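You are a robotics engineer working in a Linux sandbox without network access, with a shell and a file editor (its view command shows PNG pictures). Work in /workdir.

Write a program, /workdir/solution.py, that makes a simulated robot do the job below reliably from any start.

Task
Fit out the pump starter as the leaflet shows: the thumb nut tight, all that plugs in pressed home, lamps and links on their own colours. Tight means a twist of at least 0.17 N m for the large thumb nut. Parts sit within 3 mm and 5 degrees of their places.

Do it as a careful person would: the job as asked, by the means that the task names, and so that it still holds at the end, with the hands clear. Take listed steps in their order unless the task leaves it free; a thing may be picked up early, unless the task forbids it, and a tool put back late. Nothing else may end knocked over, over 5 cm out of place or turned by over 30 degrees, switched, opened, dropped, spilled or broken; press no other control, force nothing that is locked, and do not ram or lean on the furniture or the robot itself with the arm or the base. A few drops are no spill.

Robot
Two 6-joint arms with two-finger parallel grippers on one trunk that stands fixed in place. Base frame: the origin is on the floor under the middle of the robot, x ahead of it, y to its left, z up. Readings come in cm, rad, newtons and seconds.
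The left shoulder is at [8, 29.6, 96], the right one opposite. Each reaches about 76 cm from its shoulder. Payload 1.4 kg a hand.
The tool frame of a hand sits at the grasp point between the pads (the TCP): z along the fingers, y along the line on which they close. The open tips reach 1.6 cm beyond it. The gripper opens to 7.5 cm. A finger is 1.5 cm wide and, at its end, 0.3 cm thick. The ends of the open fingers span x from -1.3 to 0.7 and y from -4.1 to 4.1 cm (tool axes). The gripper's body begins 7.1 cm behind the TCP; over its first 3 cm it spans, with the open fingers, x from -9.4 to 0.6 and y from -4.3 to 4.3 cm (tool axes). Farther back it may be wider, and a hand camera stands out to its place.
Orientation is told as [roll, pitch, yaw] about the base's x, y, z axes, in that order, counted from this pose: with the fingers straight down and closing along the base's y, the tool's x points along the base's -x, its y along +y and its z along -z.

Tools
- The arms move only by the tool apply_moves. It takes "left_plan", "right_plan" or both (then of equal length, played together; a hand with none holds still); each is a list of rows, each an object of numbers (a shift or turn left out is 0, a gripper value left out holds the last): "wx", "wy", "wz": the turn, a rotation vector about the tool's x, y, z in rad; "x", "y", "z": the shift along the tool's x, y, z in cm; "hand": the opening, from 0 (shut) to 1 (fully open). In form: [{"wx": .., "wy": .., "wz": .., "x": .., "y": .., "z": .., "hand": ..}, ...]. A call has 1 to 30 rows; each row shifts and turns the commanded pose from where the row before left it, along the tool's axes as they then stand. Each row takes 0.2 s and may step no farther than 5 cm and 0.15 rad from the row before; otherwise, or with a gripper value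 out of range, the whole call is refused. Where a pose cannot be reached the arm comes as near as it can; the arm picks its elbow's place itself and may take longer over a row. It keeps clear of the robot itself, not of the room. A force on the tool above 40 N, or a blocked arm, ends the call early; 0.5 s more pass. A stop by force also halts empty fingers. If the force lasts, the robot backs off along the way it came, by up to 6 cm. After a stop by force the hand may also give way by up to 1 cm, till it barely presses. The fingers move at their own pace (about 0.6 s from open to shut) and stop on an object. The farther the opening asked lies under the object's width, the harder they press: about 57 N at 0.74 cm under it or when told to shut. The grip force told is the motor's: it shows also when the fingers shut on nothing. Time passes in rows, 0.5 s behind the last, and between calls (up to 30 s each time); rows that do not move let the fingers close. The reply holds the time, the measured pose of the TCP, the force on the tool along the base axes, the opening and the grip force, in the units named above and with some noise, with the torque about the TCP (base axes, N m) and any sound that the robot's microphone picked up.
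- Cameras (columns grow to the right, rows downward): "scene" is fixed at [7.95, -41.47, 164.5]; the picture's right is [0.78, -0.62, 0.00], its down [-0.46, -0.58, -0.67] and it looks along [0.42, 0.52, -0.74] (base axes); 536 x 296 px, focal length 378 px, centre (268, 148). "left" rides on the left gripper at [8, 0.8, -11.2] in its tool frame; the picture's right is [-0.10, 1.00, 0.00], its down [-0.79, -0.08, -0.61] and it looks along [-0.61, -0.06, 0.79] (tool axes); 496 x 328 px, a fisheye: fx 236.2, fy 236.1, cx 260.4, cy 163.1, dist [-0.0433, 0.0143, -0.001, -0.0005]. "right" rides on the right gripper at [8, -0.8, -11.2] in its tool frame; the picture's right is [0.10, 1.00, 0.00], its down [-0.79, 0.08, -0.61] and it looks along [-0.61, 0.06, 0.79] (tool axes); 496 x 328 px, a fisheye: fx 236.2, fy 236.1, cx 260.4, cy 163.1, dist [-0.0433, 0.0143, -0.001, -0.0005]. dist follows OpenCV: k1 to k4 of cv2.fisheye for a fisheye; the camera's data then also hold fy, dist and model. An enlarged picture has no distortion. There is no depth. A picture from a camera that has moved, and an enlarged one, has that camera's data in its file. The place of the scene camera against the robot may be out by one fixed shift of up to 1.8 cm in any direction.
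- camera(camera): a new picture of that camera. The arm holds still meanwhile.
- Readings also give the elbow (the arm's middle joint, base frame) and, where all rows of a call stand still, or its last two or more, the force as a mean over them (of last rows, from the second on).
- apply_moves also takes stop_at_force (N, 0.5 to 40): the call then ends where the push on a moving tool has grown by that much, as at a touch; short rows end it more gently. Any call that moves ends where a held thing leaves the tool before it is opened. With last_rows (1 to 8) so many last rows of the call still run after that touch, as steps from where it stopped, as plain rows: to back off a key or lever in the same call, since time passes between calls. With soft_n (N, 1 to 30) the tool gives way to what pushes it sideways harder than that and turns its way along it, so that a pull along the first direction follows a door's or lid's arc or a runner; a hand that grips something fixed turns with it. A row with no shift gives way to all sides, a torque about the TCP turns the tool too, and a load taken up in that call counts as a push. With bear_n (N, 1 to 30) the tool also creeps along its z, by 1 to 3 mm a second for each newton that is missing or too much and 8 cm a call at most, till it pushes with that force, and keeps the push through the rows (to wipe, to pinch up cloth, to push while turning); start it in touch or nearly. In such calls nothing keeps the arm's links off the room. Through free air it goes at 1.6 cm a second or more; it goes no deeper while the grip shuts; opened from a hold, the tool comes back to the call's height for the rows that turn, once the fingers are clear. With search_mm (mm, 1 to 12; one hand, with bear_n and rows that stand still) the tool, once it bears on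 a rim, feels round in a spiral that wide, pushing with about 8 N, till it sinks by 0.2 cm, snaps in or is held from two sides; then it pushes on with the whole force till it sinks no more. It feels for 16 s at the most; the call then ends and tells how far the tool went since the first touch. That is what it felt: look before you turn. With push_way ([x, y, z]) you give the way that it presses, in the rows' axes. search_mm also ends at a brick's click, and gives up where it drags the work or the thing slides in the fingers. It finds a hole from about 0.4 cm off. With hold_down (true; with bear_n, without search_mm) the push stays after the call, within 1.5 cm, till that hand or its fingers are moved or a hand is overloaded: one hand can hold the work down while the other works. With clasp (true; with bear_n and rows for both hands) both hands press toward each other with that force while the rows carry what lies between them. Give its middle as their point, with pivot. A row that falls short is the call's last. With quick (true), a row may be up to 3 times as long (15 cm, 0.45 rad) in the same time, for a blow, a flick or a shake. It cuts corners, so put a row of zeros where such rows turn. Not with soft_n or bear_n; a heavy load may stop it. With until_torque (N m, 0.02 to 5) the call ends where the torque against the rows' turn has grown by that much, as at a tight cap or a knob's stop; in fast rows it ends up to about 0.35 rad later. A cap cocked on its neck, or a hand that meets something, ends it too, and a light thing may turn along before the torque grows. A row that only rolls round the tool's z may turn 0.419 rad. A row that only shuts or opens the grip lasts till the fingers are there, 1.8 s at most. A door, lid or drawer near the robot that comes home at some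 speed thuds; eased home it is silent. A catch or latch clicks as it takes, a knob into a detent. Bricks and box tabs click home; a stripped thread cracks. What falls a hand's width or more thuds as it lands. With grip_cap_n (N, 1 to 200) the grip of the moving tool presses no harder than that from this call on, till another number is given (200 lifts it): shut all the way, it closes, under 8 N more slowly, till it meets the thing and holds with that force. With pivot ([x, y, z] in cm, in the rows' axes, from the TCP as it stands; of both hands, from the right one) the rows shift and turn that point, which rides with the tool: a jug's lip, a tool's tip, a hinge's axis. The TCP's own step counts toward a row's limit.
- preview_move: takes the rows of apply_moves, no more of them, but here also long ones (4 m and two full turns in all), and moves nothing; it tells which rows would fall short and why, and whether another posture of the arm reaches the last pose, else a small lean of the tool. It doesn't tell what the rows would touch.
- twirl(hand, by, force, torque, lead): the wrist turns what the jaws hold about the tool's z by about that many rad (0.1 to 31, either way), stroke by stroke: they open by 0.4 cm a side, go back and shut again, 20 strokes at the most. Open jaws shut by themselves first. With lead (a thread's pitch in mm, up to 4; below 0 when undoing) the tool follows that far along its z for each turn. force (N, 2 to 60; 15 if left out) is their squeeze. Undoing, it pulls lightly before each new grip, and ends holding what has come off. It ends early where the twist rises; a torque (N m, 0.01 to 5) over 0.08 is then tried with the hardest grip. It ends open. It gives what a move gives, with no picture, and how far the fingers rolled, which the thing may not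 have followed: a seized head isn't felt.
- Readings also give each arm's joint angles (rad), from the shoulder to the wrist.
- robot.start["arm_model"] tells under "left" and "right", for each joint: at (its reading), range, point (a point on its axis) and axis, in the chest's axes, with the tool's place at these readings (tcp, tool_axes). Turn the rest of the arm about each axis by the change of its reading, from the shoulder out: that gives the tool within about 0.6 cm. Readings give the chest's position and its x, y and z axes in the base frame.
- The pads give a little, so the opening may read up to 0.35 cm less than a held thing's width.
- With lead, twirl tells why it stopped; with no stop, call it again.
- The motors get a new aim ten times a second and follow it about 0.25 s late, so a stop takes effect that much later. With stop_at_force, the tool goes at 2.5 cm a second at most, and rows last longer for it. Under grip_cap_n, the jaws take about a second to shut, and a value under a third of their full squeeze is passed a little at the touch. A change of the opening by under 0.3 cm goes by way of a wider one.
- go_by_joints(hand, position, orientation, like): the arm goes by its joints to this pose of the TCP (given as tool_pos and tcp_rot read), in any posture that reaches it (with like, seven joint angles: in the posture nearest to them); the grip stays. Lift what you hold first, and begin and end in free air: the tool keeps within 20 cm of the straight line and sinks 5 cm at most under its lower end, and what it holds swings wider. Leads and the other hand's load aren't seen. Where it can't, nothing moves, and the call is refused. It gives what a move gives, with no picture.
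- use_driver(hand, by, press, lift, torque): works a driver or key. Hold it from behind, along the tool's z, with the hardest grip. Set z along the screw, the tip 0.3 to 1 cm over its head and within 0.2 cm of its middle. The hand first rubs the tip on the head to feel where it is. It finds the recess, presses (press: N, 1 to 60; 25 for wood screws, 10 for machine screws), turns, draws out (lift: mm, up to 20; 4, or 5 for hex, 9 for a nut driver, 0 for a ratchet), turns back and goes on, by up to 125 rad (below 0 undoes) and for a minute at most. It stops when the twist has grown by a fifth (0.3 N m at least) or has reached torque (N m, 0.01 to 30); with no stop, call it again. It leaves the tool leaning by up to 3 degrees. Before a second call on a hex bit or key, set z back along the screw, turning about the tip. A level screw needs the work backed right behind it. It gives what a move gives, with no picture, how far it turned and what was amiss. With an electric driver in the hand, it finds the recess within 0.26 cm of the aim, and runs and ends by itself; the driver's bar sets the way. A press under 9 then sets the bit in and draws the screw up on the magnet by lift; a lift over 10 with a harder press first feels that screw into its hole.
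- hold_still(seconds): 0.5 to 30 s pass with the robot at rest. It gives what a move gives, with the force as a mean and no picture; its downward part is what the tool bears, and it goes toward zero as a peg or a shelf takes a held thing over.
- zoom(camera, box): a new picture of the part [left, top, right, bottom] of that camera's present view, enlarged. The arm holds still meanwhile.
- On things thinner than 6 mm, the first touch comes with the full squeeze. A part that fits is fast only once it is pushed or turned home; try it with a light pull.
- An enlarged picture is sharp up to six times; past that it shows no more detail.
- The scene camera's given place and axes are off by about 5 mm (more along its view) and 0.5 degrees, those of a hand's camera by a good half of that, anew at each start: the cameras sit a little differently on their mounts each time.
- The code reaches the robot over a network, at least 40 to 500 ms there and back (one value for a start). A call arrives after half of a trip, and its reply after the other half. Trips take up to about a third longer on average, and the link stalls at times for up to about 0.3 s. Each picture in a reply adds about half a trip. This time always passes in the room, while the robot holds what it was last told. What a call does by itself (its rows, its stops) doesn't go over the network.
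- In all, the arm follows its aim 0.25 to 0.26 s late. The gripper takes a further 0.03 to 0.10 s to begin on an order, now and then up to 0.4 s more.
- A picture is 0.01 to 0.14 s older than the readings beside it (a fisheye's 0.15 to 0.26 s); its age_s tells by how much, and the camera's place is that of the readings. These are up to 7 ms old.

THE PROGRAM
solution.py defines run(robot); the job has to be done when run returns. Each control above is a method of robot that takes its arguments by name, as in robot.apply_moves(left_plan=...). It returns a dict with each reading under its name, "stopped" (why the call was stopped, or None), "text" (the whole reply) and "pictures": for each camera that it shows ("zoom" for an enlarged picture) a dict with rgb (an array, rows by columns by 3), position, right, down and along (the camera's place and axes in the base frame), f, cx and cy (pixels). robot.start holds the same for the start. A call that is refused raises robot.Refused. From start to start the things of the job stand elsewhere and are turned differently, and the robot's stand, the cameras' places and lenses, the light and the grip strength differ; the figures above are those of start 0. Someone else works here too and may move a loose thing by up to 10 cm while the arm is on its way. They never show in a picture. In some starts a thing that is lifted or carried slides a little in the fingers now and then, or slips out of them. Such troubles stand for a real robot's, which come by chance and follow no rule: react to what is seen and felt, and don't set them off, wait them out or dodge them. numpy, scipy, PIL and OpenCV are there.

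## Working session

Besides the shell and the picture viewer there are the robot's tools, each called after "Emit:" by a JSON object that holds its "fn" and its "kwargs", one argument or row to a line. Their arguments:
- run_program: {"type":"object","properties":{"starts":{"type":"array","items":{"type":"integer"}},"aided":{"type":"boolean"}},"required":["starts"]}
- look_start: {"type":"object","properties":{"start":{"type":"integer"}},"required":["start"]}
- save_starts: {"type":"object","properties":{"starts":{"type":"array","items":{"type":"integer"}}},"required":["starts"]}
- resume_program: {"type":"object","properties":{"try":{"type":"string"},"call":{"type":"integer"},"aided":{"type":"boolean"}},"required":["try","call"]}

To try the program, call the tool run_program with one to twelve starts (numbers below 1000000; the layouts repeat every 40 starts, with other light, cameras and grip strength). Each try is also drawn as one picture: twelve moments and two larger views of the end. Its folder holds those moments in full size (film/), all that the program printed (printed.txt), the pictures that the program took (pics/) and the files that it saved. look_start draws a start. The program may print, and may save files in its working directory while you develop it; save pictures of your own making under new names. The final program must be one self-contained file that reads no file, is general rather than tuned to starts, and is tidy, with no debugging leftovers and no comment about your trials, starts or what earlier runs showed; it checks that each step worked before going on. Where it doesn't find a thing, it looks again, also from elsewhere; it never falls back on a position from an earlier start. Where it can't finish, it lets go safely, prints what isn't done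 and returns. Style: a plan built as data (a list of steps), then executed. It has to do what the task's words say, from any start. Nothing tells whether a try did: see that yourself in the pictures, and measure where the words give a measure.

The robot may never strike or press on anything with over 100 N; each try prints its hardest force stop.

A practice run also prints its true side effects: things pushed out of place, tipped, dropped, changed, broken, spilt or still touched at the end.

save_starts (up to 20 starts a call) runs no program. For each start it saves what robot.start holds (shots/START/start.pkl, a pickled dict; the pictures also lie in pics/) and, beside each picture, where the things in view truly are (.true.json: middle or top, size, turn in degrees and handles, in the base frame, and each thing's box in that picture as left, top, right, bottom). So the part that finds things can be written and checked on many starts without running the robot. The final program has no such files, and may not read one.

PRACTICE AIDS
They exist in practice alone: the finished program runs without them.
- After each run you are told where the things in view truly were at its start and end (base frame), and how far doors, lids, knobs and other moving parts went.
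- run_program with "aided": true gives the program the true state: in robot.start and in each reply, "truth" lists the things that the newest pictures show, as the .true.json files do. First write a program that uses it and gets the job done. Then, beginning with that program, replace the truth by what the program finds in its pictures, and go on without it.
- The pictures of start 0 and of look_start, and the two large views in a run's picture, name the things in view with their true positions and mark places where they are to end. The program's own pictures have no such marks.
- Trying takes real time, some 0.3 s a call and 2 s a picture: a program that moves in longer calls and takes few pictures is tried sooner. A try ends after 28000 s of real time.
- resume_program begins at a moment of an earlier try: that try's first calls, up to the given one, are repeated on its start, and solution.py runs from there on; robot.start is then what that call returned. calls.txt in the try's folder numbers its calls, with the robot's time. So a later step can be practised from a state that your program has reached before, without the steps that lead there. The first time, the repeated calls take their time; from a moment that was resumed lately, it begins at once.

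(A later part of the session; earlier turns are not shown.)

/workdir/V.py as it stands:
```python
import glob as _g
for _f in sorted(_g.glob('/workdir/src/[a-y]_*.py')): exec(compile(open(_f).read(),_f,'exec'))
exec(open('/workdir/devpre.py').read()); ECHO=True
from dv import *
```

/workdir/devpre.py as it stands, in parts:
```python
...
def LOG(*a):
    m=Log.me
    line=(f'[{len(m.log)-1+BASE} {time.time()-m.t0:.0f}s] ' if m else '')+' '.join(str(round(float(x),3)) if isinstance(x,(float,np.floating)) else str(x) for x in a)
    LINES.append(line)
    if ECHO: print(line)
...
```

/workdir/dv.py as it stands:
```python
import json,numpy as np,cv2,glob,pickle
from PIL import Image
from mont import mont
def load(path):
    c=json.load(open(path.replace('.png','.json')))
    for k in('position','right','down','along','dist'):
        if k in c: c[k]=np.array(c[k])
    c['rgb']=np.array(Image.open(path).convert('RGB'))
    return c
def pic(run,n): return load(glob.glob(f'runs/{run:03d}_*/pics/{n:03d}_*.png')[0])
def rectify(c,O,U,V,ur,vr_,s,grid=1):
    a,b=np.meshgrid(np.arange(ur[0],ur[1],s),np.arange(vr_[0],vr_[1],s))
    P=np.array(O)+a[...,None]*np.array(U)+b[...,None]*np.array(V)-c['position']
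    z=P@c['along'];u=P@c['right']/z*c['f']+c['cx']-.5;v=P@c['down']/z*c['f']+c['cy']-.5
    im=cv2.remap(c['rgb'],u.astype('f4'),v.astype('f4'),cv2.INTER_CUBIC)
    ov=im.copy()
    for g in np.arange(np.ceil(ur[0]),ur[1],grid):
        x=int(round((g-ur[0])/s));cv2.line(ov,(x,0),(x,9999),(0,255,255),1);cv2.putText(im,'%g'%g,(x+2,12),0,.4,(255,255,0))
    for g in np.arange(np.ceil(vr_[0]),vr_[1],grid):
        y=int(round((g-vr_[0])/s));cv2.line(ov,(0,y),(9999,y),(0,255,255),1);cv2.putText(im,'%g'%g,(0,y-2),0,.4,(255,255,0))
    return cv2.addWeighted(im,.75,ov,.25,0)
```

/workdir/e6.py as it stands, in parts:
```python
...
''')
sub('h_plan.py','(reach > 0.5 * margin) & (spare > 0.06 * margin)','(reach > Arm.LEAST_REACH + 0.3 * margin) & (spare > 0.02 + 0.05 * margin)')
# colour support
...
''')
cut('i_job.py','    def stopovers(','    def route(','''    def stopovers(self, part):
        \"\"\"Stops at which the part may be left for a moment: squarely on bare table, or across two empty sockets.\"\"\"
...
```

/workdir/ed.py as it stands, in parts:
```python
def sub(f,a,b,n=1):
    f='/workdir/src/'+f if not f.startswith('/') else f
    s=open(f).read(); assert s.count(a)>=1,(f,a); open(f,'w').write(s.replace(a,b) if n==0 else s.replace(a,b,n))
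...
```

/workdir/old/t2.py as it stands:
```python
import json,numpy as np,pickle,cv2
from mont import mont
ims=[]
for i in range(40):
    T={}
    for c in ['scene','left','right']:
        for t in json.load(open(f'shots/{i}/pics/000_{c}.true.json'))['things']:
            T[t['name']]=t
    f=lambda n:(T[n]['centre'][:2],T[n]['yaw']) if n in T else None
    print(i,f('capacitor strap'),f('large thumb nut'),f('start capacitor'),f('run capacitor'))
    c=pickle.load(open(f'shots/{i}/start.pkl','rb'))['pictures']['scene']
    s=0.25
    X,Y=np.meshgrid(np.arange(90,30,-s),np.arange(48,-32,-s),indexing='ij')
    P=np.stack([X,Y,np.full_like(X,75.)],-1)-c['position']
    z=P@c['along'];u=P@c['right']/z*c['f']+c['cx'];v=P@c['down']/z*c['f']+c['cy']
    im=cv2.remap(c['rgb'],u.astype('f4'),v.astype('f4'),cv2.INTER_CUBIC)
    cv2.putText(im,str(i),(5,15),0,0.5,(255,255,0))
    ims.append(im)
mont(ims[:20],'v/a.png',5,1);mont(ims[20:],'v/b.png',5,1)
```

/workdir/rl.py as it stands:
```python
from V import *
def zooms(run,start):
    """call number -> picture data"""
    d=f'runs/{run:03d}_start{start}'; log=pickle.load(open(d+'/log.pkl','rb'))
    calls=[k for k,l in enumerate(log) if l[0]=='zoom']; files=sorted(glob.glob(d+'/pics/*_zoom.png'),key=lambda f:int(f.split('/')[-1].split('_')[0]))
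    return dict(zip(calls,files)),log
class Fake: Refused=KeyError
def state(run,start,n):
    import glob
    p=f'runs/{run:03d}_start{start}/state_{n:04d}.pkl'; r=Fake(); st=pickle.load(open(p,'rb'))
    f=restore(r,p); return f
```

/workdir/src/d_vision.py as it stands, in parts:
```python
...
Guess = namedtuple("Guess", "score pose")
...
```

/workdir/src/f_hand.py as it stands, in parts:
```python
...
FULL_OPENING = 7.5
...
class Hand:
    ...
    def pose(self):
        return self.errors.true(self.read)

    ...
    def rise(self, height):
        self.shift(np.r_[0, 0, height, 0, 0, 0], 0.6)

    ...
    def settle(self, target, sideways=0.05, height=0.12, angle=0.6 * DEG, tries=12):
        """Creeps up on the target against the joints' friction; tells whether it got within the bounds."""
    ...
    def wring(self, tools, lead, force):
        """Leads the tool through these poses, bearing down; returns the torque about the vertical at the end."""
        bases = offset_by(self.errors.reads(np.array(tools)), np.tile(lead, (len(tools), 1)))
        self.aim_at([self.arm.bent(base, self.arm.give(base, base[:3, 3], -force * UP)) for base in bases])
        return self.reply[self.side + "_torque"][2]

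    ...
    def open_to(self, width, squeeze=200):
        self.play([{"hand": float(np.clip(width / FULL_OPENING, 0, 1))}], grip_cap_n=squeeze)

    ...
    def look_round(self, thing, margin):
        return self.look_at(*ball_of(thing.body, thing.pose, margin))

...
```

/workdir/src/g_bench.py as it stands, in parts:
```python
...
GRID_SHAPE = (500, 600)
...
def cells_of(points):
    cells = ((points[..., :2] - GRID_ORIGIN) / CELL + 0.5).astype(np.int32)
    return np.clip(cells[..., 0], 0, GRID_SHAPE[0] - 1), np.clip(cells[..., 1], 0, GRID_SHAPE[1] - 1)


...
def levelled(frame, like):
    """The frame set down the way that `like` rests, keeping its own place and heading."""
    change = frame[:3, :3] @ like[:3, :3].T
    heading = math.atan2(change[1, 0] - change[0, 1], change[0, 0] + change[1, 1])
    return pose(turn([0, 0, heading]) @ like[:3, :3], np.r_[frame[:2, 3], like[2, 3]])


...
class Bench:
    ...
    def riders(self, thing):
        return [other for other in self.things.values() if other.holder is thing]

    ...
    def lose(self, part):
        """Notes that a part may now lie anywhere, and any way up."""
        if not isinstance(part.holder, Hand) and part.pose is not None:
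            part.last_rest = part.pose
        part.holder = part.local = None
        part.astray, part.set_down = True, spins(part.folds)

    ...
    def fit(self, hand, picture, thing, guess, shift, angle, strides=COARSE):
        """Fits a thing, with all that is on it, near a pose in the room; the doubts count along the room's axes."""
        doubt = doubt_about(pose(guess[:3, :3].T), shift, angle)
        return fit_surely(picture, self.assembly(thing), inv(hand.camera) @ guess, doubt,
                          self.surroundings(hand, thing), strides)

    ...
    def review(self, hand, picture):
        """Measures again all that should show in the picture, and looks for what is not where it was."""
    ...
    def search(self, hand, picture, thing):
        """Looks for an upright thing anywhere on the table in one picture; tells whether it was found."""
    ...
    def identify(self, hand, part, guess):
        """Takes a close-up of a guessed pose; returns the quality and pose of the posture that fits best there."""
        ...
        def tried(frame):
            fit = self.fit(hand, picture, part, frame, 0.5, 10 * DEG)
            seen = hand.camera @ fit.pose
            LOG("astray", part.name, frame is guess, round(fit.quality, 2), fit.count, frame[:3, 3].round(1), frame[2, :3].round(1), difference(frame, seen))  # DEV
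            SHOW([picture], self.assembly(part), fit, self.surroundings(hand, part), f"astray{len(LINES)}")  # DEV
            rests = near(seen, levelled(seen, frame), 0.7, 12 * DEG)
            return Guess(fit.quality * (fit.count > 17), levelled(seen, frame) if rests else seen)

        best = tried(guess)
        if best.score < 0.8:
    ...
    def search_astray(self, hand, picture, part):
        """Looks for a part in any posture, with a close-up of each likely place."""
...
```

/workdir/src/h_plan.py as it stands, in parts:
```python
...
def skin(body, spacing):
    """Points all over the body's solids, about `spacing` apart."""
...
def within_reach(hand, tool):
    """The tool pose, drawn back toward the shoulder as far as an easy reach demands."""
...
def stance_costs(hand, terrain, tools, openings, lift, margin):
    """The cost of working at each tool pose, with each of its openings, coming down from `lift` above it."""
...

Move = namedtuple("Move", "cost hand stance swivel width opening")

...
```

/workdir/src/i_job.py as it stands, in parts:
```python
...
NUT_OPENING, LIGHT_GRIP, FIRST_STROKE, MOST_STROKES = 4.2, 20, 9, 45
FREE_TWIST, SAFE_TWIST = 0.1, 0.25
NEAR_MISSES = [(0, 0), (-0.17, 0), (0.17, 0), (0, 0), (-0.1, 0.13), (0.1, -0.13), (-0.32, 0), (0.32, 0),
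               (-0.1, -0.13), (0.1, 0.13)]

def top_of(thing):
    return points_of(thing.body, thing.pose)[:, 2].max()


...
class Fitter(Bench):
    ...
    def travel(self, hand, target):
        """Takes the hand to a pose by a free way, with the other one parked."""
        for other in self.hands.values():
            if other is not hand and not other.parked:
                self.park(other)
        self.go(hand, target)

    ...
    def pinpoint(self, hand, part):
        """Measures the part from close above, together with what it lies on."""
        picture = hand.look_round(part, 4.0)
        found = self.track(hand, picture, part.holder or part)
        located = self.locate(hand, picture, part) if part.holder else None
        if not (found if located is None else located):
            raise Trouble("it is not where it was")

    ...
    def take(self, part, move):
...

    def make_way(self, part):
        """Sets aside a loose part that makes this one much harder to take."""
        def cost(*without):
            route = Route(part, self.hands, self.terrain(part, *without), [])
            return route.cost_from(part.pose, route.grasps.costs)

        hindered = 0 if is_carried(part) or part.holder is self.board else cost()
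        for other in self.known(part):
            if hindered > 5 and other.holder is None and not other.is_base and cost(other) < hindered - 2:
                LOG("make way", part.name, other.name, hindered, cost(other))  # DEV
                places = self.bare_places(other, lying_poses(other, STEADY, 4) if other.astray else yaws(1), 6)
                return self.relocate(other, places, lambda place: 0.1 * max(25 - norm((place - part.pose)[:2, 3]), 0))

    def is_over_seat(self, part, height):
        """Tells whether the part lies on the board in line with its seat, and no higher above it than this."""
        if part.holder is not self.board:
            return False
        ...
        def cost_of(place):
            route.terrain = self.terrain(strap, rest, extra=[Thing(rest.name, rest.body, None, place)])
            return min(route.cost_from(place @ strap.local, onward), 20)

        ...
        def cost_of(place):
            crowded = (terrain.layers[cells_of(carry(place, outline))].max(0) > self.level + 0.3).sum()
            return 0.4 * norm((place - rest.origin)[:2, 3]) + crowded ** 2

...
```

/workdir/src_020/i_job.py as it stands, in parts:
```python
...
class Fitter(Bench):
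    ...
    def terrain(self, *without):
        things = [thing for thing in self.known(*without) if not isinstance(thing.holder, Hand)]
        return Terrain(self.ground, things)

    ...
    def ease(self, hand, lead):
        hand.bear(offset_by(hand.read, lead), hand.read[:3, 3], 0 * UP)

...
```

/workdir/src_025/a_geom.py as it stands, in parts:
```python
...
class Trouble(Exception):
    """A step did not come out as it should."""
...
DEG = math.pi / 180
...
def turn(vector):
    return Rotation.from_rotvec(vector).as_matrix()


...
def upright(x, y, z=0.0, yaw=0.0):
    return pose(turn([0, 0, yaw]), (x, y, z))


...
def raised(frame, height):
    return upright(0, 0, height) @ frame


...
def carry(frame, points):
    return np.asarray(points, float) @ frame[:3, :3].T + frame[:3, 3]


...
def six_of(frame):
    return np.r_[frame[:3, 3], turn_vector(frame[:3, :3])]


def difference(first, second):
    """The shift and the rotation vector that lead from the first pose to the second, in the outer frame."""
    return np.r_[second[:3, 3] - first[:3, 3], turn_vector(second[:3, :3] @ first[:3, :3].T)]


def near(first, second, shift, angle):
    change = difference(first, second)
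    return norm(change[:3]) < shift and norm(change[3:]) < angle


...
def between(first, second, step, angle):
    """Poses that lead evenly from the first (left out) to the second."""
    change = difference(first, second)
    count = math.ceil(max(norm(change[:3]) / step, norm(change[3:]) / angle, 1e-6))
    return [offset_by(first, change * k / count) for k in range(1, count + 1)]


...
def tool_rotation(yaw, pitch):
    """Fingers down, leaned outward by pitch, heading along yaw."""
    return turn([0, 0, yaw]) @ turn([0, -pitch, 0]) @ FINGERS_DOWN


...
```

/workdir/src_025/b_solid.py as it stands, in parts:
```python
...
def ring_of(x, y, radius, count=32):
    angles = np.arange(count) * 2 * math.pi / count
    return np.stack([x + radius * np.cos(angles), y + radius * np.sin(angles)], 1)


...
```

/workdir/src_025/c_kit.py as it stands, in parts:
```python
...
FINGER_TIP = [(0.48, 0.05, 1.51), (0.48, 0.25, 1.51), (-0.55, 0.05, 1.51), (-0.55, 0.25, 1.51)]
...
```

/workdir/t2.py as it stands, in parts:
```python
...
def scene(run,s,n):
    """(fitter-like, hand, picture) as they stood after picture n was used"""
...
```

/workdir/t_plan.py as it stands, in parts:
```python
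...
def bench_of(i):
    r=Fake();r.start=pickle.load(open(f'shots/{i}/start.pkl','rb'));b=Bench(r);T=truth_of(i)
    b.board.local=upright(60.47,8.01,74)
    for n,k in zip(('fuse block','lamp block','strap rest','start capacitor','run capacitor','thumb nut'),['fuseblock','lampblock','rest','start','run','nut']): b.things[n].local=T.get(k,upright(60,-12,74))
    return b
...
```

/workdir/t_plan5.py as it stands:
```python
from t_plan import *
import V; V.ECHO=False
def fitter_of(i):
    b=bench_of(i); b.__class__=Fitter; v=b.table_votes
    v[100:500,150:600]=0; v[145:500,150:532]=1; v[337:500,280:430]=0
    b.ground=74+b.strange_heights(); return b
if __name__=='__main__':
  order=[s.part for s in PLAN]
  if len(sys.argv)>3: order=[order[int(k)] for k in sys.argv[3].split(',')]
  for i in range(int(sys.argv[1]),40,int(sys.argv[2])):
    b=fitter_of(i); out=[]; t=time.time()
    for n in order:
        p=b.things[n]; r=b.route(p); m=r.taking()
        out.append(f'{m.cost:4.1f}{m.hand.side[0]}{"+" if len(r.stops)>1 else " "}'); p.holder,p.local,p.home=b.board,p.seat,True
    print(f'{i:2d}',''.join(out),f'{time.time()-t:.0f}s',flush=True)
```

```bash
cd /workdir && export OMP_NUM_THREADS=1 && cat > t26.py <<'E'
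from t2 import *
import V; V.ECHO=True
def prep(run,s,n):
    f,h,pc=scene(run,s,n); f.ground=np.zeros(GRID_SHAPE,np.float32)+f.level; f.shunned=[]
    for k,x in f.hands.items(): x.arm=type('A',(),{'base':np.array([6,30 if k=='left' else -30,96.])}); x.errors=type('E',(),{'sightings':[1]})
    h.look_at=lambda *a: pc
    return f,h,pc
f,h,pc=prep(25,124,337); t=f.things['thumb nut']
print('locked',f.fit(h,pc,t,t.local,.6,.03)[1:3])
t.local=None; f.accept=lambda h,t,fit,g: print('accept',g[:3,3]); print(f.search(h,pc,t))
f,h,pc=prep(25,139,884); t=f.things['thumb nut']; t.astray=True
t0=time.time(); print(f.identify(h,t,upright(42.1,10.1,74.8)@pose(turn([0,1.57,0]))),time.time()-t0)
f,h,pc=prep(25,139,883); t=f.things['thumb nut']; f.lose(t); 
f2,h2,pc2=prep(25,139,884); h.look_at=lambda *a: pc2
t0=time.time(); f.search_astray(h,pc,t); print(t.pose,time.time()-t0)
E
python t26.py 2>&1 | cut -c1-200 | tail -40
```

```text
locked (np.float64(0.4473684210526316), 17)
search right thumb nut [(1.18, 0.92, 46, [54.1, -10.4, 74.2])]
accept [ 54.144 -10.38   74.16 ]
True
astray thumb nut True 0.8 55 [42.1 10.1 74.8] [-1.  0.  0.] [-0.052  0.056  0.259  0.013  0.172 -0.002]
astray thumb nut False 0.77 53 [42.1 10.1 74.8] [ 0.8 -0.6  0. ] [-0.07   0.095  0.292 -0.02   0.152 -0.018]
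astray thumb nut False 0.89 119 [43.2 10.  73.6] [0. 0. 1.] [-0.228  0.139  0.286  0.008 -0.007 -0.01 ]
astray thumb nut False 0.6 82 [43.8  9.7 74.3] [-0.6 -0.5  0.5] [-0.503  0.337  0.206  0.239  0.209  0.203]
astray thumb nut False 0.93 71 [43.2 10.  75. ] [-0.  0. -1.] [-0.178  0.116  0.582  0.013 -0.003  0.044]
Guess(score=np.float64(0.9342105263157895), pose=array([[-0.999,  0.047,  0.   , 43.058],
       [ 0.047,  0.999, -0.   , 10.145],
       [-0.   ,  0.   , -1.   , 75.038],
       [ 0.   ,  0.   ,  0.   ,  1.   ]])) 0.8331527709960938
astray thumb nut True 0.77 53 [42.1 10.1 74.8] [ 0.8 -0.6  0. ] [-0.07   0.095  0.292 -0.02   0.152 -0.018]
astray thumb nut False 0.77 53 [42.1 10.1 74.8] [ 0.8 -0.6  0. ] [-0.07   0.095  0.292 -0.02   0.152 -0.018]
astray thumb nut False 0.89 119 [43.2 10.  73.6] [0. 0. 1.] [-0.228  0.139  0.286  0.008 -0.007 -0.01 ]
astray thumb nut False 0.6 82 [43.8  9.7 74.3] [-0.6 -0.5  0.5] [-0.503  0.337  0.206  0.239  0.209  0.203]
astray thumb nut False 0.93 71 [43.2 10.  75. ] [-0.  0. -1.] [-0.178  0.116  0.582  0.013 -0.003  0.044]
[[-0.999  0.047  0.    43.058]
 [ 0.047  0.999 -0.    10.145]
 [-0.     0.    -1.    75.038]
 [ 0.     0.     0.     1.   ]] 1.489760398864746
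```

```bash
cd /workdir && export OMP_NUM_THREADS=1 && cat > e7.py <<'E'
from ed import *
sub('src/g_bench.py','''            rests = near(seen, levelled(seen, frame), 0.7, 12 * DEG)
            return Guess(fit.quality * (fit.count > 17), levelled(seen, frame) if rests else seen)
''','''            rests = near(seen, levelled(seen, frame), 0.7, 12 * DEG)
            score = fit.quality + 0.08 * math.log(fit.count / 50 + 0.01) - 0.15 * min(abs(seen[2, 3] - frame[2, 3]), 0.6)
            return Guess(score * (fit.count > 17), levelled(seen, frame) if rests else seen)
''')
E
cat ed.py; python e7.py && python build.py x0.py && python t26.py 2>&1 | cut -c1-200 | tail -6; (python t23.py "[37,29,39,38,36,35,34,33,32]" > o2.txt 2>&1 &) ; sleep 400; cat o1.txt o2.txt
```

```text
def sub(f,a,b,n=1):
    f='/workdir/src/'+f if not f.startswith('/') else f
    s=open(f).read(); assert s.count(a)>=1,(f,a); open(f,'w').write(s.replace(a,b) if n==0 else s.replace(a,b,n))
def cut(f,a,b,new):
    """replace from the start of a up to (not including) b"""
    f='/workdir/src/'+f
    s=open(f).read(); i=s.index(a); j=s.index(b,i+1) if b else len(s); open(f,'w').write(s[:i]+new+s[j:])
20 cap 8.1l>5.0r cap 1.5l res 10.4r str 7.7l res 1.7r nut 5.7r>3.4l stroke 1.5/10 car 2.7l car 3.3l rel 0.6l rel 0.5l lam 0.9r lam 0.9l lam 0.7l lin 1.8l lin 1.2l lin 0.9l 67s
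21 cap 7.6l>5.1r cap 1.6l res 10.1r str 7.7l res 1.8r nut 6.0r>3.5l stroke 1.5/10 car 2.7l car 3.7l rel 0.6l rel 0.5l lam 0.9r lam 0.9l lam 0.7l lin 1.7l lin 1.2l lin 1.0l 68s
22 cap 6.8l>5.0r cap 1.6l res 10.5r str 8.2l res 1.3r nut 6.0l stroke 1.5/10 car 2.7l car 3.7l rel 0.6l rel 0.5l lam 0.9r lam 0.8l lam 0.7l lin 1.7l lin 1.2l lin 0.9l 56s
23 cap 7.2l>5.0r cap 1.9l res 10.5r str 7.7l res 1.8r nut 6.2r>3.4l stroke 1.5/10 car 2.7l car 3.2l rel 0.6l rel 0.5l lam 0.9r lam 1.2l lam 0.9l lin 1.7l lin 1.3l lin 1.9l 51s
24 cap 7.3l>5.0r cap 1.7l res 12.0r str 7.7l res 2.8r nut 7.2r>3.5l stroke 1.5/10 car 2.7l car 3.2l rel 0.7l rel 0.5l lam 0.9r lam 1.2r lam 1.3l lin 2.5l lin 1.3l lin 2.7l 72s
25 cap 7.5l>5.1r cap 2.3l res 10.6r str 7.8l res 0.9r nut 12.4r>3.5l stroke 1.5/10 car 2.7l car 3.2l rel 0.6l rel 0.5l lam 0.9r lam 1.2r lam 1.0l lin 2.1l lin 1.2l lin 1.9l 78s
26 cap 7.2l>5.0r cap 1.5l res 12.0r str 8.5l res 1.5r nut 3.5l stroke 1.5/10 car 2.7l car 4.8l rel 0.6l rel 0.5l lam 0.9r lam 0.9l lam 0.7l lin 1.7l lin 1.2l lin 0.9l 68s
27 cap 8.5l>5.0r cap 1.5l res 11.9r str 7.7l res 3.4r nut 5.7r>3.5l stroke 1.5/10 car 2.7l car 3.3l rel 0.7l rel 0.5l lam 0.9r lam 1.0l lam 0.7l lin 2.2l lin 1.2l lin 1.2l 65s
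28 cap 5.9r cap 2.9l res 11.2r str 7.9l res 1.4r nut 6.0r>3.4l stroke 1.5/10 car 2.7l car 3.2l rel 0.6l rel 0.5l lam 0.9r lam 1.2r lam 0.9l lin 2.2l lin 1.2l lin 1.6l 50s
29 cap 7.5l>5.0r cap 2.6l res 11.2r str 7.7l res 2.3r [thumb nut: no grasp leads to its place] stroke 1.5/10 car 2.7l car 3.2l rel 0.6l rel 0.5l lam 0.9r lam 1.2r lam 0.8l lin 2.2l lin 1.2l lin 1.5l 56s
37 cap 7.5l>5.0r cap 1.6l [strap rest: no grasp leads to its place] [strap: no grasp leads to its place] nut 3.4l stroke 1.5/10 car 2.7l car 3.2l rel 0.6l rel 0.5l lam 0.9r lam 1.2r lam 1.5r lin 2.6r lin 2.0l lin 4.7l 266s
29 cap 7.5l>5.0r cap 2.6l res 11.2r str 7.7l res 2.3r [thumb nut: no grasp leads to its place] stroke 1.5/10 car 2.7l car 3.2l rel 0.6l rel 0.5l lam 0.9r lam 1.2r lam 0.8l lin 2.2l lin 1.2l lin 1.5l 54s
39 cap 8.2l>5.0r cap 1.5l res 10.4r str 7.7l res 1.8r nut 9.0r>3.4l stroke 1.5/10 car 2.7l car 3.2l rel 0.6l rel 0.5l lam 0.9r lam 1.2r lam 1.2l lin 2.3l lin 1.2l lin 2.3l 46sTraceback (most recent call last):
  File "/workdir/e7.py", line 2, in <module>
    sub('src/g_bench.py','''            rests = near(seen, levelled(seen, frame), 0.7, 12 * DEG)
    ~~~^^^^^^^^^^^^^^^^^^^^^^^^^^^^^^^^^^^^^^^^^^^^^^^^^^^^^^^^^^^^^^^^^^^^^^^^^^^^^^^^^^^^^^^^^
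                return Guess(fit.quality * (fit.count > 17), levelled(seen, frame) if rests else seen)
                ^^^^^^^^^^^^^^^^^^^^^^^^^^^^^^^^^^^^^^^^^^^^^^^^^^^^^^^^^^^^^^^^^^^^^^^^^^^^^^^^^^^^^^
    ...<2 lines>...
                return Guess(score * (fit.count > 17), levelled(seen, frame) if rests else seen)
                ^^^^^^^^^^^^^^^^^^^^^^^^^^^^^^^^^^^^^^^^^^^^^^^^^^^^^^^^^^^^^^^^^^^^^^^^^^^^^^^^
    ''')
    ^^^^
  File "/workdir/ed.py", line 3, in sub
    s=open(f).read(); assert s.count(a)>=1,(f,a); open(f,'w').write(s.replace(a,b) if n==0 else s.replace(a,b,n))
      ~~~~^^^
FileNotFoundError: [Errno 2] No such file or directory: '/workdir/src/src/g_bench.py'
```

```bash
cd /workdir && export OMP_NUM_THREADS=1 && sed -i "s#'src/g_bench.py'#'g_bench.py'#" e7.py && python e7.py && python build.py x0.py && python t26.py 2>&1 | cut -c1-200 | tail -5; cat t_plan.py | head -40; cat t20.py | head -30
```

```text
astray thumb nut False 0.93 71 [43.2 10.  75. ] [-0.  0. -1.] [-0.178  0.116  0.582  0.013 -0.003  0.044]
[[ 0.995  0.101  0.    43.007]
 [-0.101  0.995  0.    10.168]
 [ 0.     0.     1.    73.638]
 [ 0.     0.     0.     1.   ]] 2.2739641666412354
from V import *
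import time,sys,json
src=open('models.py').read(); exec(src[src.index('def truth_of'):src.index('def run_views')])
class Fake: Refused=KeyError
def bench_of(i):
    r=Fake();r.start=pickle.load(open(f'shots/{i}/start.pkl','rb'));b=Bench(r);T=truth_of(i)
    b.board.local=upright(60.47,8.01,74)
    for n,k in zip(('fuse block','lamp block','strap rest','start capacitor','run capacitor','thumb nut'),['fuseblock','lampblock','rest','start','run','nut']): b.things[n].local=T.get(k,upright(60,-12,74))
    return b
def desc(T):
    z=T[:3,2];return f'({T[0,3]:.0f},{T[1,3]:.0f}) tilt {np.degrees(np.arccos(-z[2])):.0f} az {np.degrees(np.arctan2(z[1],z[0])):.0f} yax {np.degrees(np.arctan2(-T[0,1],T[1,1])):.0f}'
if __name__=='__main__':
  print(len(PROBES))
  for i in map(int,sys.argv[1:]):
    b=bench_of(i);ground=np.full(GRID_SHAPE,74,np.float32);print('START',i)
    for p in [t for t in b.things.values() if isinstance(t,Part)]:
        t=time.time();g=grasps_of(p);ter=Terrain(ground,b.known(p));seat=b.board.local@p.seat;out=[]
        for h in b.hands.values():
            c1,t1=best_stances(h,ter,p,p.pose,g,4);c2,t2=best_stances(h,ter,p,seat,g,p.travel+2);c=c1+c2+g.costs;k=c.argmin()
            out.append(f'{h.side[0]} {c1.min():.1f} {c2.min():.1f} '+(f'=> {c[k]:.1f} w{g.widths[k]:.1f} {desc(t1[k])} > {desc(t2[k])}' if np.isfinite(c[k]) else '--'))
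        print(f'{p.name[:12]:12s}',len(g.costs),f'{time.time()-t:.1f}s',' | '.join(out))
        p.holder,p.local=b.board,p.seat
from rl import *
import sys
def terrain_png(f,part,path,tools=()):
    t=f.terrain(part); h=t.layers[...,0]-f.level
    im=cv2.applyColorMap(np.clip(h*25,0,255).astype(np.uint8),cv2.COLORMAP_JET)
    c=cells_of(part.pose[:3,3]); cv2.circle(im,(int(c[1]),int(c[0])),6,(255,255,255),1)
    im=im[100:400,100:550][::-1,::-1]; cv2.imwrite(path,cv2.resize(im,None,fx=2,fy=2,interpolation=cv2.INTER_NEAREST))
if __name__=='__main__':
    f=state(25,124,337); nut=f.things['thumb nut']; print(nut.pose.round(2), nut.holder, f.level); terrain_png(f,nut,'v/a.png')
    for n in f.known(): print(n.name,n.pose[:3,3].round(1))
```

Emit:
{"fn": "look_start", "kwargs": {
  "start": 37
}}

```text
clock: 0.0
left_tool_pos: [28.29, 17.86, 99.61]
left_tcp_rot: [0.004, -0.005, 0.0]
left_force: [-0.6, 0.0, 0.0]
left_torque: [-0.02, 0.01, 0.01]
left_width: 7.49
left_grip_force: 0.0
left_joint angles: [0.429, 0.079, 0.0, 1.679, 1.381, 1.576, 0.429]
left_elbow: [9.62, 28.26, 122.12]
right_tool_pos: [26.84, -4.32, 99.67]
right_tcp_rot: [0.01, 0.002, 0.002]
right_force: [0.8, 0.0, 0.0]
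right_torque: [0.01, 0.01, -0.04]
right_width: 7.5
right_grip_force: 0.1
right_joint angles: [0.789, 0.34, 0.0, 1.36, 1.436, 1.562, 0.787]
right_elbow: [13.53, -22.2, 120.89]
chest position: [-0.01, 0.0, 96.0]
chest axes: [[1.0, 0.0, 0.0], [0.0, 1.0, 0.0], [0.0, 0.0, 1.0]]
pictures: runs/026_start37/pics/000_scene.png, runs/026_start37/pics/000_right.png, runs/026_start37/pics/000_left.png
```

View /workdir/runs/026_start37/pics/000_scene.png

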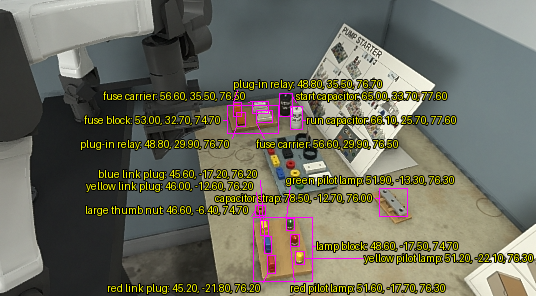

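```bash
cd /workdir && export OMP_NUM_THREADS=1 && cat > t27.py <<'E'
from t_plan5 import *
for i in range(40):
    b=bench_of(i); s=f'{i:2d} '
    for n in ('strap rest','thumb nut','run capacitor','start capacitor','fuse block','lamp block'):
        T=b.things[n].pose; s+=f'| {n[:3]} {T[0,3]:4.1f} {T[1,3]:5.1f} {np.degrees(np.arctan2(T[1,0],T[0,0])):4.0f} ' if n=='strap rest' else f'| {n[:3]} {T[0,3]:4.1f} {T[1,3]:5.1f}'
        if n in('strap rest','thumb nut'): s+=f' r{min(norm(T[:2,3]-h.arm.base[:2]) for h in b.hands.values()):.1f} '
    print(s)
E
python t27.py
```

```text
 0 | str 65.2 -18.4   -2  r60.3 | thu 63.4 -10.1 r60.8 | run 67.0  30.7| sta 71.5  37.8| fus 52.5  26.8| lam 45.0 -11.8
 1 | str 69.1 -15.7  -18  r64.7 | thu 60.7 -16.1 r56.4 | run 69.0  26.8| sta 59.9  27.9| fus 46.6  31.3| lam 44.2 -10.6
 2 | str 66.7  -9.9  -25  r63.9 | thu 59.3  -8.6 r57.4 | run 65.7  31.8| sta 58.1  38.5| fus 49.3  25.4| lam 49.8 -15.6
 3 | str 65.2 -10.3    5  r62.4 | thu 57.9 -14.5 r54.2 | run 64.5  24.3| sta 74.2  30.3| fus 44.7  31.5| lam 48.1 -11.0
 4 | str 66.4 -15.5  -17  r62.1 | thu 59.2  -5.5 r58.6 | run 64.8  25.5| sta 51.2  32.7| fus 44.1  20.3| lam 44.5  -3.1
 5 | str 67.4 -13.7   -8  r63.5 | thu 55.1 -14.0 r51.7 | run 65.1  25.6| sta 63.1  36.0| fus 50.1  30.1| lam 44.2  -9.8
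 6 | str 66.4 -18.0  -22  r61.6 | thu 66.8  -8.9 r64.4 | run 61.7  26.5| sta 68.2  38.2| fus 45.4  23.1| lam 41.9 -13.7
 7 | str 70.0 -17.3   13  r65.3 | thu 66.8  -6.7 r65.1 | run 62.0  22.5| sta 64.1  33.6| fus 47.5  27.9| lam 48.7 -15.2
 8 | str 68.0 -17.1   36  r63.3 | thu 55.5 -12.7 r52.4 | run 63.3  25.7| sta 73.1  35.9| fus 48.5  33.4| lam 46.4  -7.0
 9 | str 66.9 -15.4  -35  r62.6 | thu 55.1 -12.2 r52.2 | run 67.8  29.5| sta 64.8  36.2| fus 49.3  25.3| lam 41.8 -14.6
10 | str 66.8 -16.9  -11  r62.2 | thu 58.3  -9.8 r56.1 | run 65.7  31.9| sta 64.7  37.8| fus 51.3  30.6| lam 45.2 -13.7
11 | str 67.9 -13.7    0  r64.0 | thu 55.4 -16.1 r51.3 | run 69.1  24.8| sta 75.8  34.4| fus 50.6  35.3| lam 44.1 -17.2
12 | str 67.2 -18.0  -14  r62.3 | thu 60.5 -13.4 r56.9 | run 70.4  20.8| sta 63.0  34.2| fus 46.5  27.8| lam 48.6 -18.2
13 | str 66.2 -12.5  -24  r62.7 | thu 57.8 -10.7 r55.3 | run 71.2  24.7| sta 66.1  35.6| fus 49.8  32.2| lam 44.6  -9.6
14 | str 69.4 -18.4    4  r64.5 | thu 67.1  -7.1 r65.3 | run 67.2  21.9| sta 64.4  35.7| fus 52.3  27.2| lam 47.4 -17.2
15 | str 64.8 -15.2    7  r60.6 | thu 53.9 -11.1 r51.5 | run 66.7  26.6| sta 65.0  35.0| fus 53.0  28.2| lam 44.2  -9.4
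16 | str 67.5 -12.6    8  r63.9 | thu 60.9  -5.3 r60.2 | run 67.4  30.7| sta 59.3  32.4| fus 45.0  23.6| lam 47.2 -11.6
17 | str 71.0 -10.4    8  r67.9 | thu 63.0 -16.2 r58.6 | run 69.3  27.7| sta 56.8  35.7| fus 44.7  17.6| lam 48.5 -16.0
18 | str 67.0 -13.9  -26  r63.1 | thu 56.8 -11.0 r54.2 | run 65.7  30.9| sta 65.7  37.7| fus 52.7  28.4| lam 46.4 -17.9
19 | str 66.2 -10.0  -18  r63.4 | thu 56.8 -10.4 r54.4 | run 60.5  24.6| sta 64.4  34.7| fus 45.9  32.6| lam 46.8  -7.4
20 | str 70.9 -15.0   25  r66.6 | thu 57.9 -14.5 r54.2 | run 69.8  21.1| sta 63.1  36.0| fus 49.1  24.2| lam 43.7  -6.3
21 | str 65.8 -15.1   13  r61.7 | thu 60.0 -12.0 r56.9 | run 66.4  23.7| sta 65.8  32.8| fus 51.3  33.0| lam 44.0  -7.2
22 | str 67.9 -17.1   -4  r63.2 | thu 56.4  -5.6 r56.0 | run 56.7  22.9| sta 67.0  37.6| fus 49.3  33.1| lam 43.2  -4.0
23 | str 69.9 -15.2    7  r65.6 | thu 63.3 -16.6 r58.8 | run 62.8  28.9| sta 71.6  24.6| fus 49.6  32.3| lam 44.1 -12.3
24 | str 73.2 -15.5  -13  r68.8 | thu 64.8  -8.3 r62.7 | run 63.9  26.9| sta 68.5  35.7| fus 48.0  34.0| lam 47.6 -14.7
25 | str 64.8 -13.0   -1  r61.2 | thu 69.9  -4.4 r68.9 | run 64.9  24.5| sta 72.8  26.4| fus 51.3  31.1| lam 45.5 -12.9
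26 | str 65.0 -11.6   -8  r61.8 | thu 54.7  -7.4 r53.7 | run 62.7  28.7| sta 63.6  34.9| fus 49.4  32.6| lam 44.3  -4.0
27 | str 70.0 -14.4  -18  r65.9 | thu 57.2 -15.1 r53.3 | run 71.1  17.0| sta 64.3  38.4| fus 45.8  24.9| lam 45.4  -8.2
28 | str 67.0 -14.9   -4  r62.8 | thu 60.4 -12.4 r57.2 | run 53.4  21.6| sta 73.4  32.7| fus 50.8  32.2| lam 46.6 -11.4
29 | str 67.1 -10.9   -3  r64.0 | thu 70.3  -2.5 r69.9 | run 65.8  26.7| sta 72.1  28.7| fus 52.1  29.3| lam 45.6 -11.1
30 | str 69.3 -13.7    0  r65.4 | thu 62.2  -7.0 r60.7 | run 67.4  23.6| sta 65.7  35.8| fus 48.3  32.7| lam 48.1  -8.9
31 | str 66.5 -12.8   12  r62.9 | thu 59.3 -16.8 r54.9 | run 65.4  26.9| sta 70.1  33.8| fus 49.5  29.1| lam 48.4 -11.3
32 | str 65.3  -9.9    3  r62.6 | thu 59.2  -8.7 r57.3 | run 63.5  24.1| sta 57.5  27.7| fus 45.4  31.4| lam 47.2 -11.4
33 | str 67.9 -16.6  -20  r63.3 | thu 68.5  -7.4 r66.5 | run 64.4  25.0| sta 72.8  37.9| fus 46.2  32.4| lam 46.6  -9.3
34 | str 70.5  -8.4   10  r68.0 | thu 62.8 -16.9 r58.3 | run 65.3  27.1| sta 70.3  36.2| fus 51.7  26.2| lam 42.0 -11.7
35 | str 66.0 -15.1  -12  r61.8 | thu 58.4 -13.2 r55.0 | run 68.6  25.4| sta 66.2  35.3| fus 45.4  31.7| lam 46.0  -9.2
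36 | str 70.3 -13.6  -15  r66.4 | thu 60.9 -16.1 r56.7 | run 61.5  24.9| sta 64.7  37.6| fus 47.5  27.6| lam 43.7  -6.5
37 | str 78.5 -12.7    7  r74.5 | thu 46.6  -6.4 r47.0 | run 66.1  25.7| sta 65.0  33.7| fus 52.9  32.7| lam 48.6 -17.4
38 | str 66.8 -14.7    3  r62.7 | thu 58.8  -5.1 r58.4 | run 59.8  22.1| sta 58.2  32.8| fus 45.1  22.8| lam 46.4 -16.0
39 | str 70.8 -15.7   -5  r66.4 | thu 59.5  -5.0 r59.1 | run 70.5  30.5| sta 59.6  39.7| fus 50.8  28.4| lam 46.9 -15.0
```

```bash
cd /workdir && cat src/a_geom.py | sed -n 1,134p
```

```text
"""Fits out the pump starter as its leaflet shows.

The hand cameras measure every part against solid models of the kit.  Lengths are in cm, angles in rad,
poses are 4 x 4 matrices, and `a_b` names the pose of b in the frame of a.
"""
import contextlib
import functools
import itertools
import math
from collections import namedtuple

import cv2
import numpy as np
from numpy.linalg import inv, norm
from scipy.spatial import ConvexHull
from scipy.spatial.transform import Rotation


class Trouble(Exception):
    """A step did not come out as it should."""


# ---------------------------------------------------------------- poses

DEG = math.pi / 180
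AHEAD, LEFT, UP = np.eye(3)
FINGERS_DOWN = np.diag([-1.0, 1.0, -1.0])


def turn(vector):
    return Rotation.from_rotvec(vector).as_matrix()


def turn_vector(rotation):
    return Rotation.from_matrix(rotation).as_rotvec()


def pose(rotation=np.eye(3), place=(0, 0, 0)):
    result = np.eye(4)
    result[:3, :3] = rotation
    result[:3, 3] = place
    return result


def upright(x, y, z=0.0, yaw=0.0):
    return pose(turn([0, 0, yaw]), (x, y, z))


def yaws(count):
    return [upright(0, 0, 0, 2 * math.pi * k / count) for k in range(count)]


def raised(frame, height):
    return upright(0, 0, height) @ frame


def backed(tool, height):
    """The tool pose raised by this height, at first along the planes of its pads."""
    way = UP - tool[:3, 1] * tool[2, 1]
    return upright(*(min(height, 1.3) * way[:2] / way[2]), height) @ tool


def wrap(angle):
    return (angle + math.pi) % (2 * math.pi) - math.pi


def carry(frame, points):
    return np.asarray(points, float) @ frame[:3, :3].T + frame[:3, 3]


def unit(vectors):
    return vectors / (norm(vectors, axis=-1, keepdims=True) + 1e-12)


def dot(first, second):
    return (first * second).sum(-1)


def nudge(six):
    """The pose made of a shift and a rotation vector."""
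    return pose(turn(six[3:]), six[:3])


def six_of(frame):
    return np.r_[frame[:3, 3], turn_vector(frame[:3, :3])]


def difference(first, second):
    """The shift and the rotation vector that lead from the first pose to the second, in the outer frame."""
    return np.r_[second[:3, 3] - first[:3, 3], turn_vector(second[:3, :3] @ first[:3, :3].T)]


def near(first, second, shift, angle):
    change = difference(first, second)
    return norm(change[:3]) < shift and norm(change[3:]) < angle


def offset_by(frames, sixes):
    """Undoes `difference`, for one pose or for a stack of them."""
    result = np.array(frames)
    result[..., :3, :3] = turn(sixes[..., 3:]) @ frames[..., :3, :3]
    result[..., :3, 3] += sixes[..., :3]
    return result


def between(first, second, step, angle):
    """Poses that lead evenly from the first (left out) to the second."""
    change = difference(first, second)
    count = math.ceil(max(norm(change[:3]) / step, norm(change[3:]) / angle, 1e-6))
    return [offset_by(first, change * k / count) for k in range(1, count + 1)]


def adjoint(frame):
    """Carries a small nudge given in a frame over to the frame around it."""
    rotation = frame[:3, :3]
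    return np.block([[rotation, np.cross(np.eye(3), frame[:3, 3]) @ rotation], [np.zeros((3, 3)), rotation]])


def doubt_about(frame, shift, angle):
    """The covariance of a pose that may be shifted along, and turned about, the axes of the given frame."""
    lever = adjoint(frame) * np.r_[np.broadcast_to(shift, 3), np.broadcast_to(angle, 3)]
    return lever @ lever.T


def tool_rotation(yaw, pitch):
    """Fingers down, leaned outward by pitch, heading along yaw."""
    return turn([0, 0, yaw]) @ turn([0, -pitch, 0]) @ FINGERS_DOWN


def square_axes(columns):
    left, _, right = np.linalg.svd(np.transpose(columns))
    return left @ right
```

```bash
cd /workdir && export OMP_NUM_THREADS=1 && cat > e8.py <<'E'
from ed import *
sub('h_plan.py','''Move = namedtuple("Move",''','''Slide = namedtuple("Slide", "cost hand tool shift")


def fingertip_poses(hand, spot):
    """Tool poses, leaned and rolled in many ways, at which an edge of the shut fingers' ends rests on the spot."""
    heading = math.atan2(spot[1] - hand.arm.base[1], spot[0] - hand.arm.base[0])
    for yaw, pitch, roll in itertools.product((-20, 0, 20), range(20, 75, 5), (-90, 0, 90)):
        rotation = tool_rotation(heading + yaw * DEG, pitch * DEG) @ turn([0, 0, roll * DEG])
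        corners = np.r_[FINGER_TIP, np.multiply(FINGER_TIP, [1, -1, 1])] @ rotation.T
        yield pose(rotation, spot - corners[corners[:, 2] < corners[:, 2].min() + 0.02].mean(0))


def best_slide(hand, before, beside, spots, shifts):
    """The easiest way to press on one of the spots and make one of the shifts, each given with its cost.

    The terrain `before` has the part in it, the one `beside` has not.
    """
    tools = np.array([tool for spot in spots for tool in fingertip_poses(hand, spot)])
    shut, slides = [np.zeros(len(tools))], []
    first = stance_costs(hand, before, raised(tools, 0.4), shut, 1.0, 0.3)
    for shift, cost in shifts:
        onward = [stance_costs(hand, beside, upright(*share * shift) @ tools, shut, 1.0, 0.3) for share in (0, 0.5, 1)]
        total = first + np.max(onward, 0) + cost
        slides.append(Slide(total.min(), hand, tools[total.argmin()], shift))
    return min(slides, key=lambda slide: slide.cost, default=Slide(np.inf, hand, None, None))


Move = namedtuple("Move",''')
sub('i_job.py','''    def make_way(self, part):
        """Sets aside a loose part that makes this one much harder to take."""
''','''    def slide(self, part, shifts, cost_of):
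        """Draws a low part over the table under the shut fingertips, by the free shift that leads to the least cost."""
        def choose():
            before, beside, outline = self.terrain(), self.terrain(part, *self.riders(part)), skin(part.body, 0.5)
            spots = np.unique(carry(part.pose, [pinch.centre for pinch in part.pinches]).round(1), axis=0)
            spots[:, 2] = before.layers[cells_of(spots)][:, 0]
            ways = carry(part.pose, outline)[:, :2] + np.linspace(0.3, 1, 8)[:, None, None, None] * shifts[:, None]
            free = shifts[beside.layers[cells_of(ways)][..., 1].max((0, 2)) < self.level + 0.3]
            rated = [(shift, cost_of(upright(*shift) @ part.pose)) for shift in free]
            found = min((best_slide(hand, before, beside, spots, rated) for hand in self.hands.values()),
                        key=lambda option: option.cost)
            if found.cost == np.inf:
                raise Trouble("no finger can slide it")
            return found

        _, hand, tool, shift = choose()
        LOG("slide", part.name, _, hand.side, shift, six_of(tool), tool[:3, 2])  # DEV
        stance = inv(part.pose) @ tool
        self.travel(hand, within_reach(hand, raised(tool, 4.0)))
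        hand.open_to(0, LIGHT_GRIP)
        for height in (2.0, 0.6):
            self.pinpoint(hand, part)
            hand.settle(raised(part.pose @ stance, height), 0.15, 0.25, 2 * DEG)
        LOG("hover", difference(part.pose @ stance, hand.pose))  # DEV
        if part.origin is None:
            part.origin = part.pose
        lead, tool = difference(hand.read, hand.aim), part.pose @ stance
        hand.wring([tool] * 3 + between(tool, upright(*shift) @ tool, 0.25, 1), lead, SLIDING_FORCE)
        LOG("slid", difference(tool, hand.pose), hand.force)  # DEV
        part.local = upright(*(hand.pose - tool)[:2, 3]) @ part.pose
        hand.ease(lead)
        hand.rise(3.0)
        hand.open_to(FULL_OPENING)
        self.review(hand, hand.look_round(part, 6.0))

    def make_way(self, part):
        """Sets aside a loose part that makes this one much harder to take, or slides one that no grasp reaches."""
''')
sub('i_job.py','''lambda place: 0.1 * max(25 - norm((place - part.pose)[:2, 3]), 0))
''','''lambda place: 0.1 * max(25 - norm((place - part.pose)[:2, 3]), 0))
        if hindered == np.inf and part.holder is None and top_of(part) < self.level + 3:
            shoulders = np.array([hand.arm.base[:2] for hand in self.hands.values()])
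            self.slide(part, ring_of(0, 0, 5, 24), lambda place: norm(shoulders - place[:2, 3], axis=1).min())
''')
sub('i_job.py','FREE_TWIST, SAFE_TWIST = 0.1, 0.25\n','FREE_TWIST, SAFE_TWIST = 0.1, 0.25\nSLIDING_FORCE = 5\n')
E
python e8.py && python build.py x0.py && grep -n "def ring_of" -A4 src/b_solid.py && cat > t28.py <<'E'
from t_plan5 import *
V.ECHO=True
class S(Exception): pass
def stop(*a): raise S
for i,n in ((37,'strap rest'),(29,'thumb nut')):
    b=fitter_of(i); b.travel=stop; t=time.time()
    for k in ('run capacitor','start capacitor')+(('strap',) if i==29 else ()): p=b.things[k]; p.holder,p.local,p.home=b.board,p.seat,True
    with contextlib.suppress(S): b.make_way(b.things[n])
    print(time.time()-t)
E
python t28.py
```

```text
50:def ring_of(x, y, radius, count=32):
51-    angles = np.arange(count) * 2 * math.pi / count
52-    return np.stack([x + radius * np.cos(angles), y + radius * np.sin(angles)], 1)
53-
54-
slide strap rest 74.536 right [-4.83  -1.294] [ 75.633 -14.406  76.672   1.668   1.457   0.841] [ 0.858 -0.116 -0.5  ]
15.22780966758728
slide thumb nut 72.91 right [ 1.294 -4.83 ] [69.37  -2.86  76.562  1.371  2.078  0.969] [ 0.704  0.301 -0.643]
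0.5207710266113281
```

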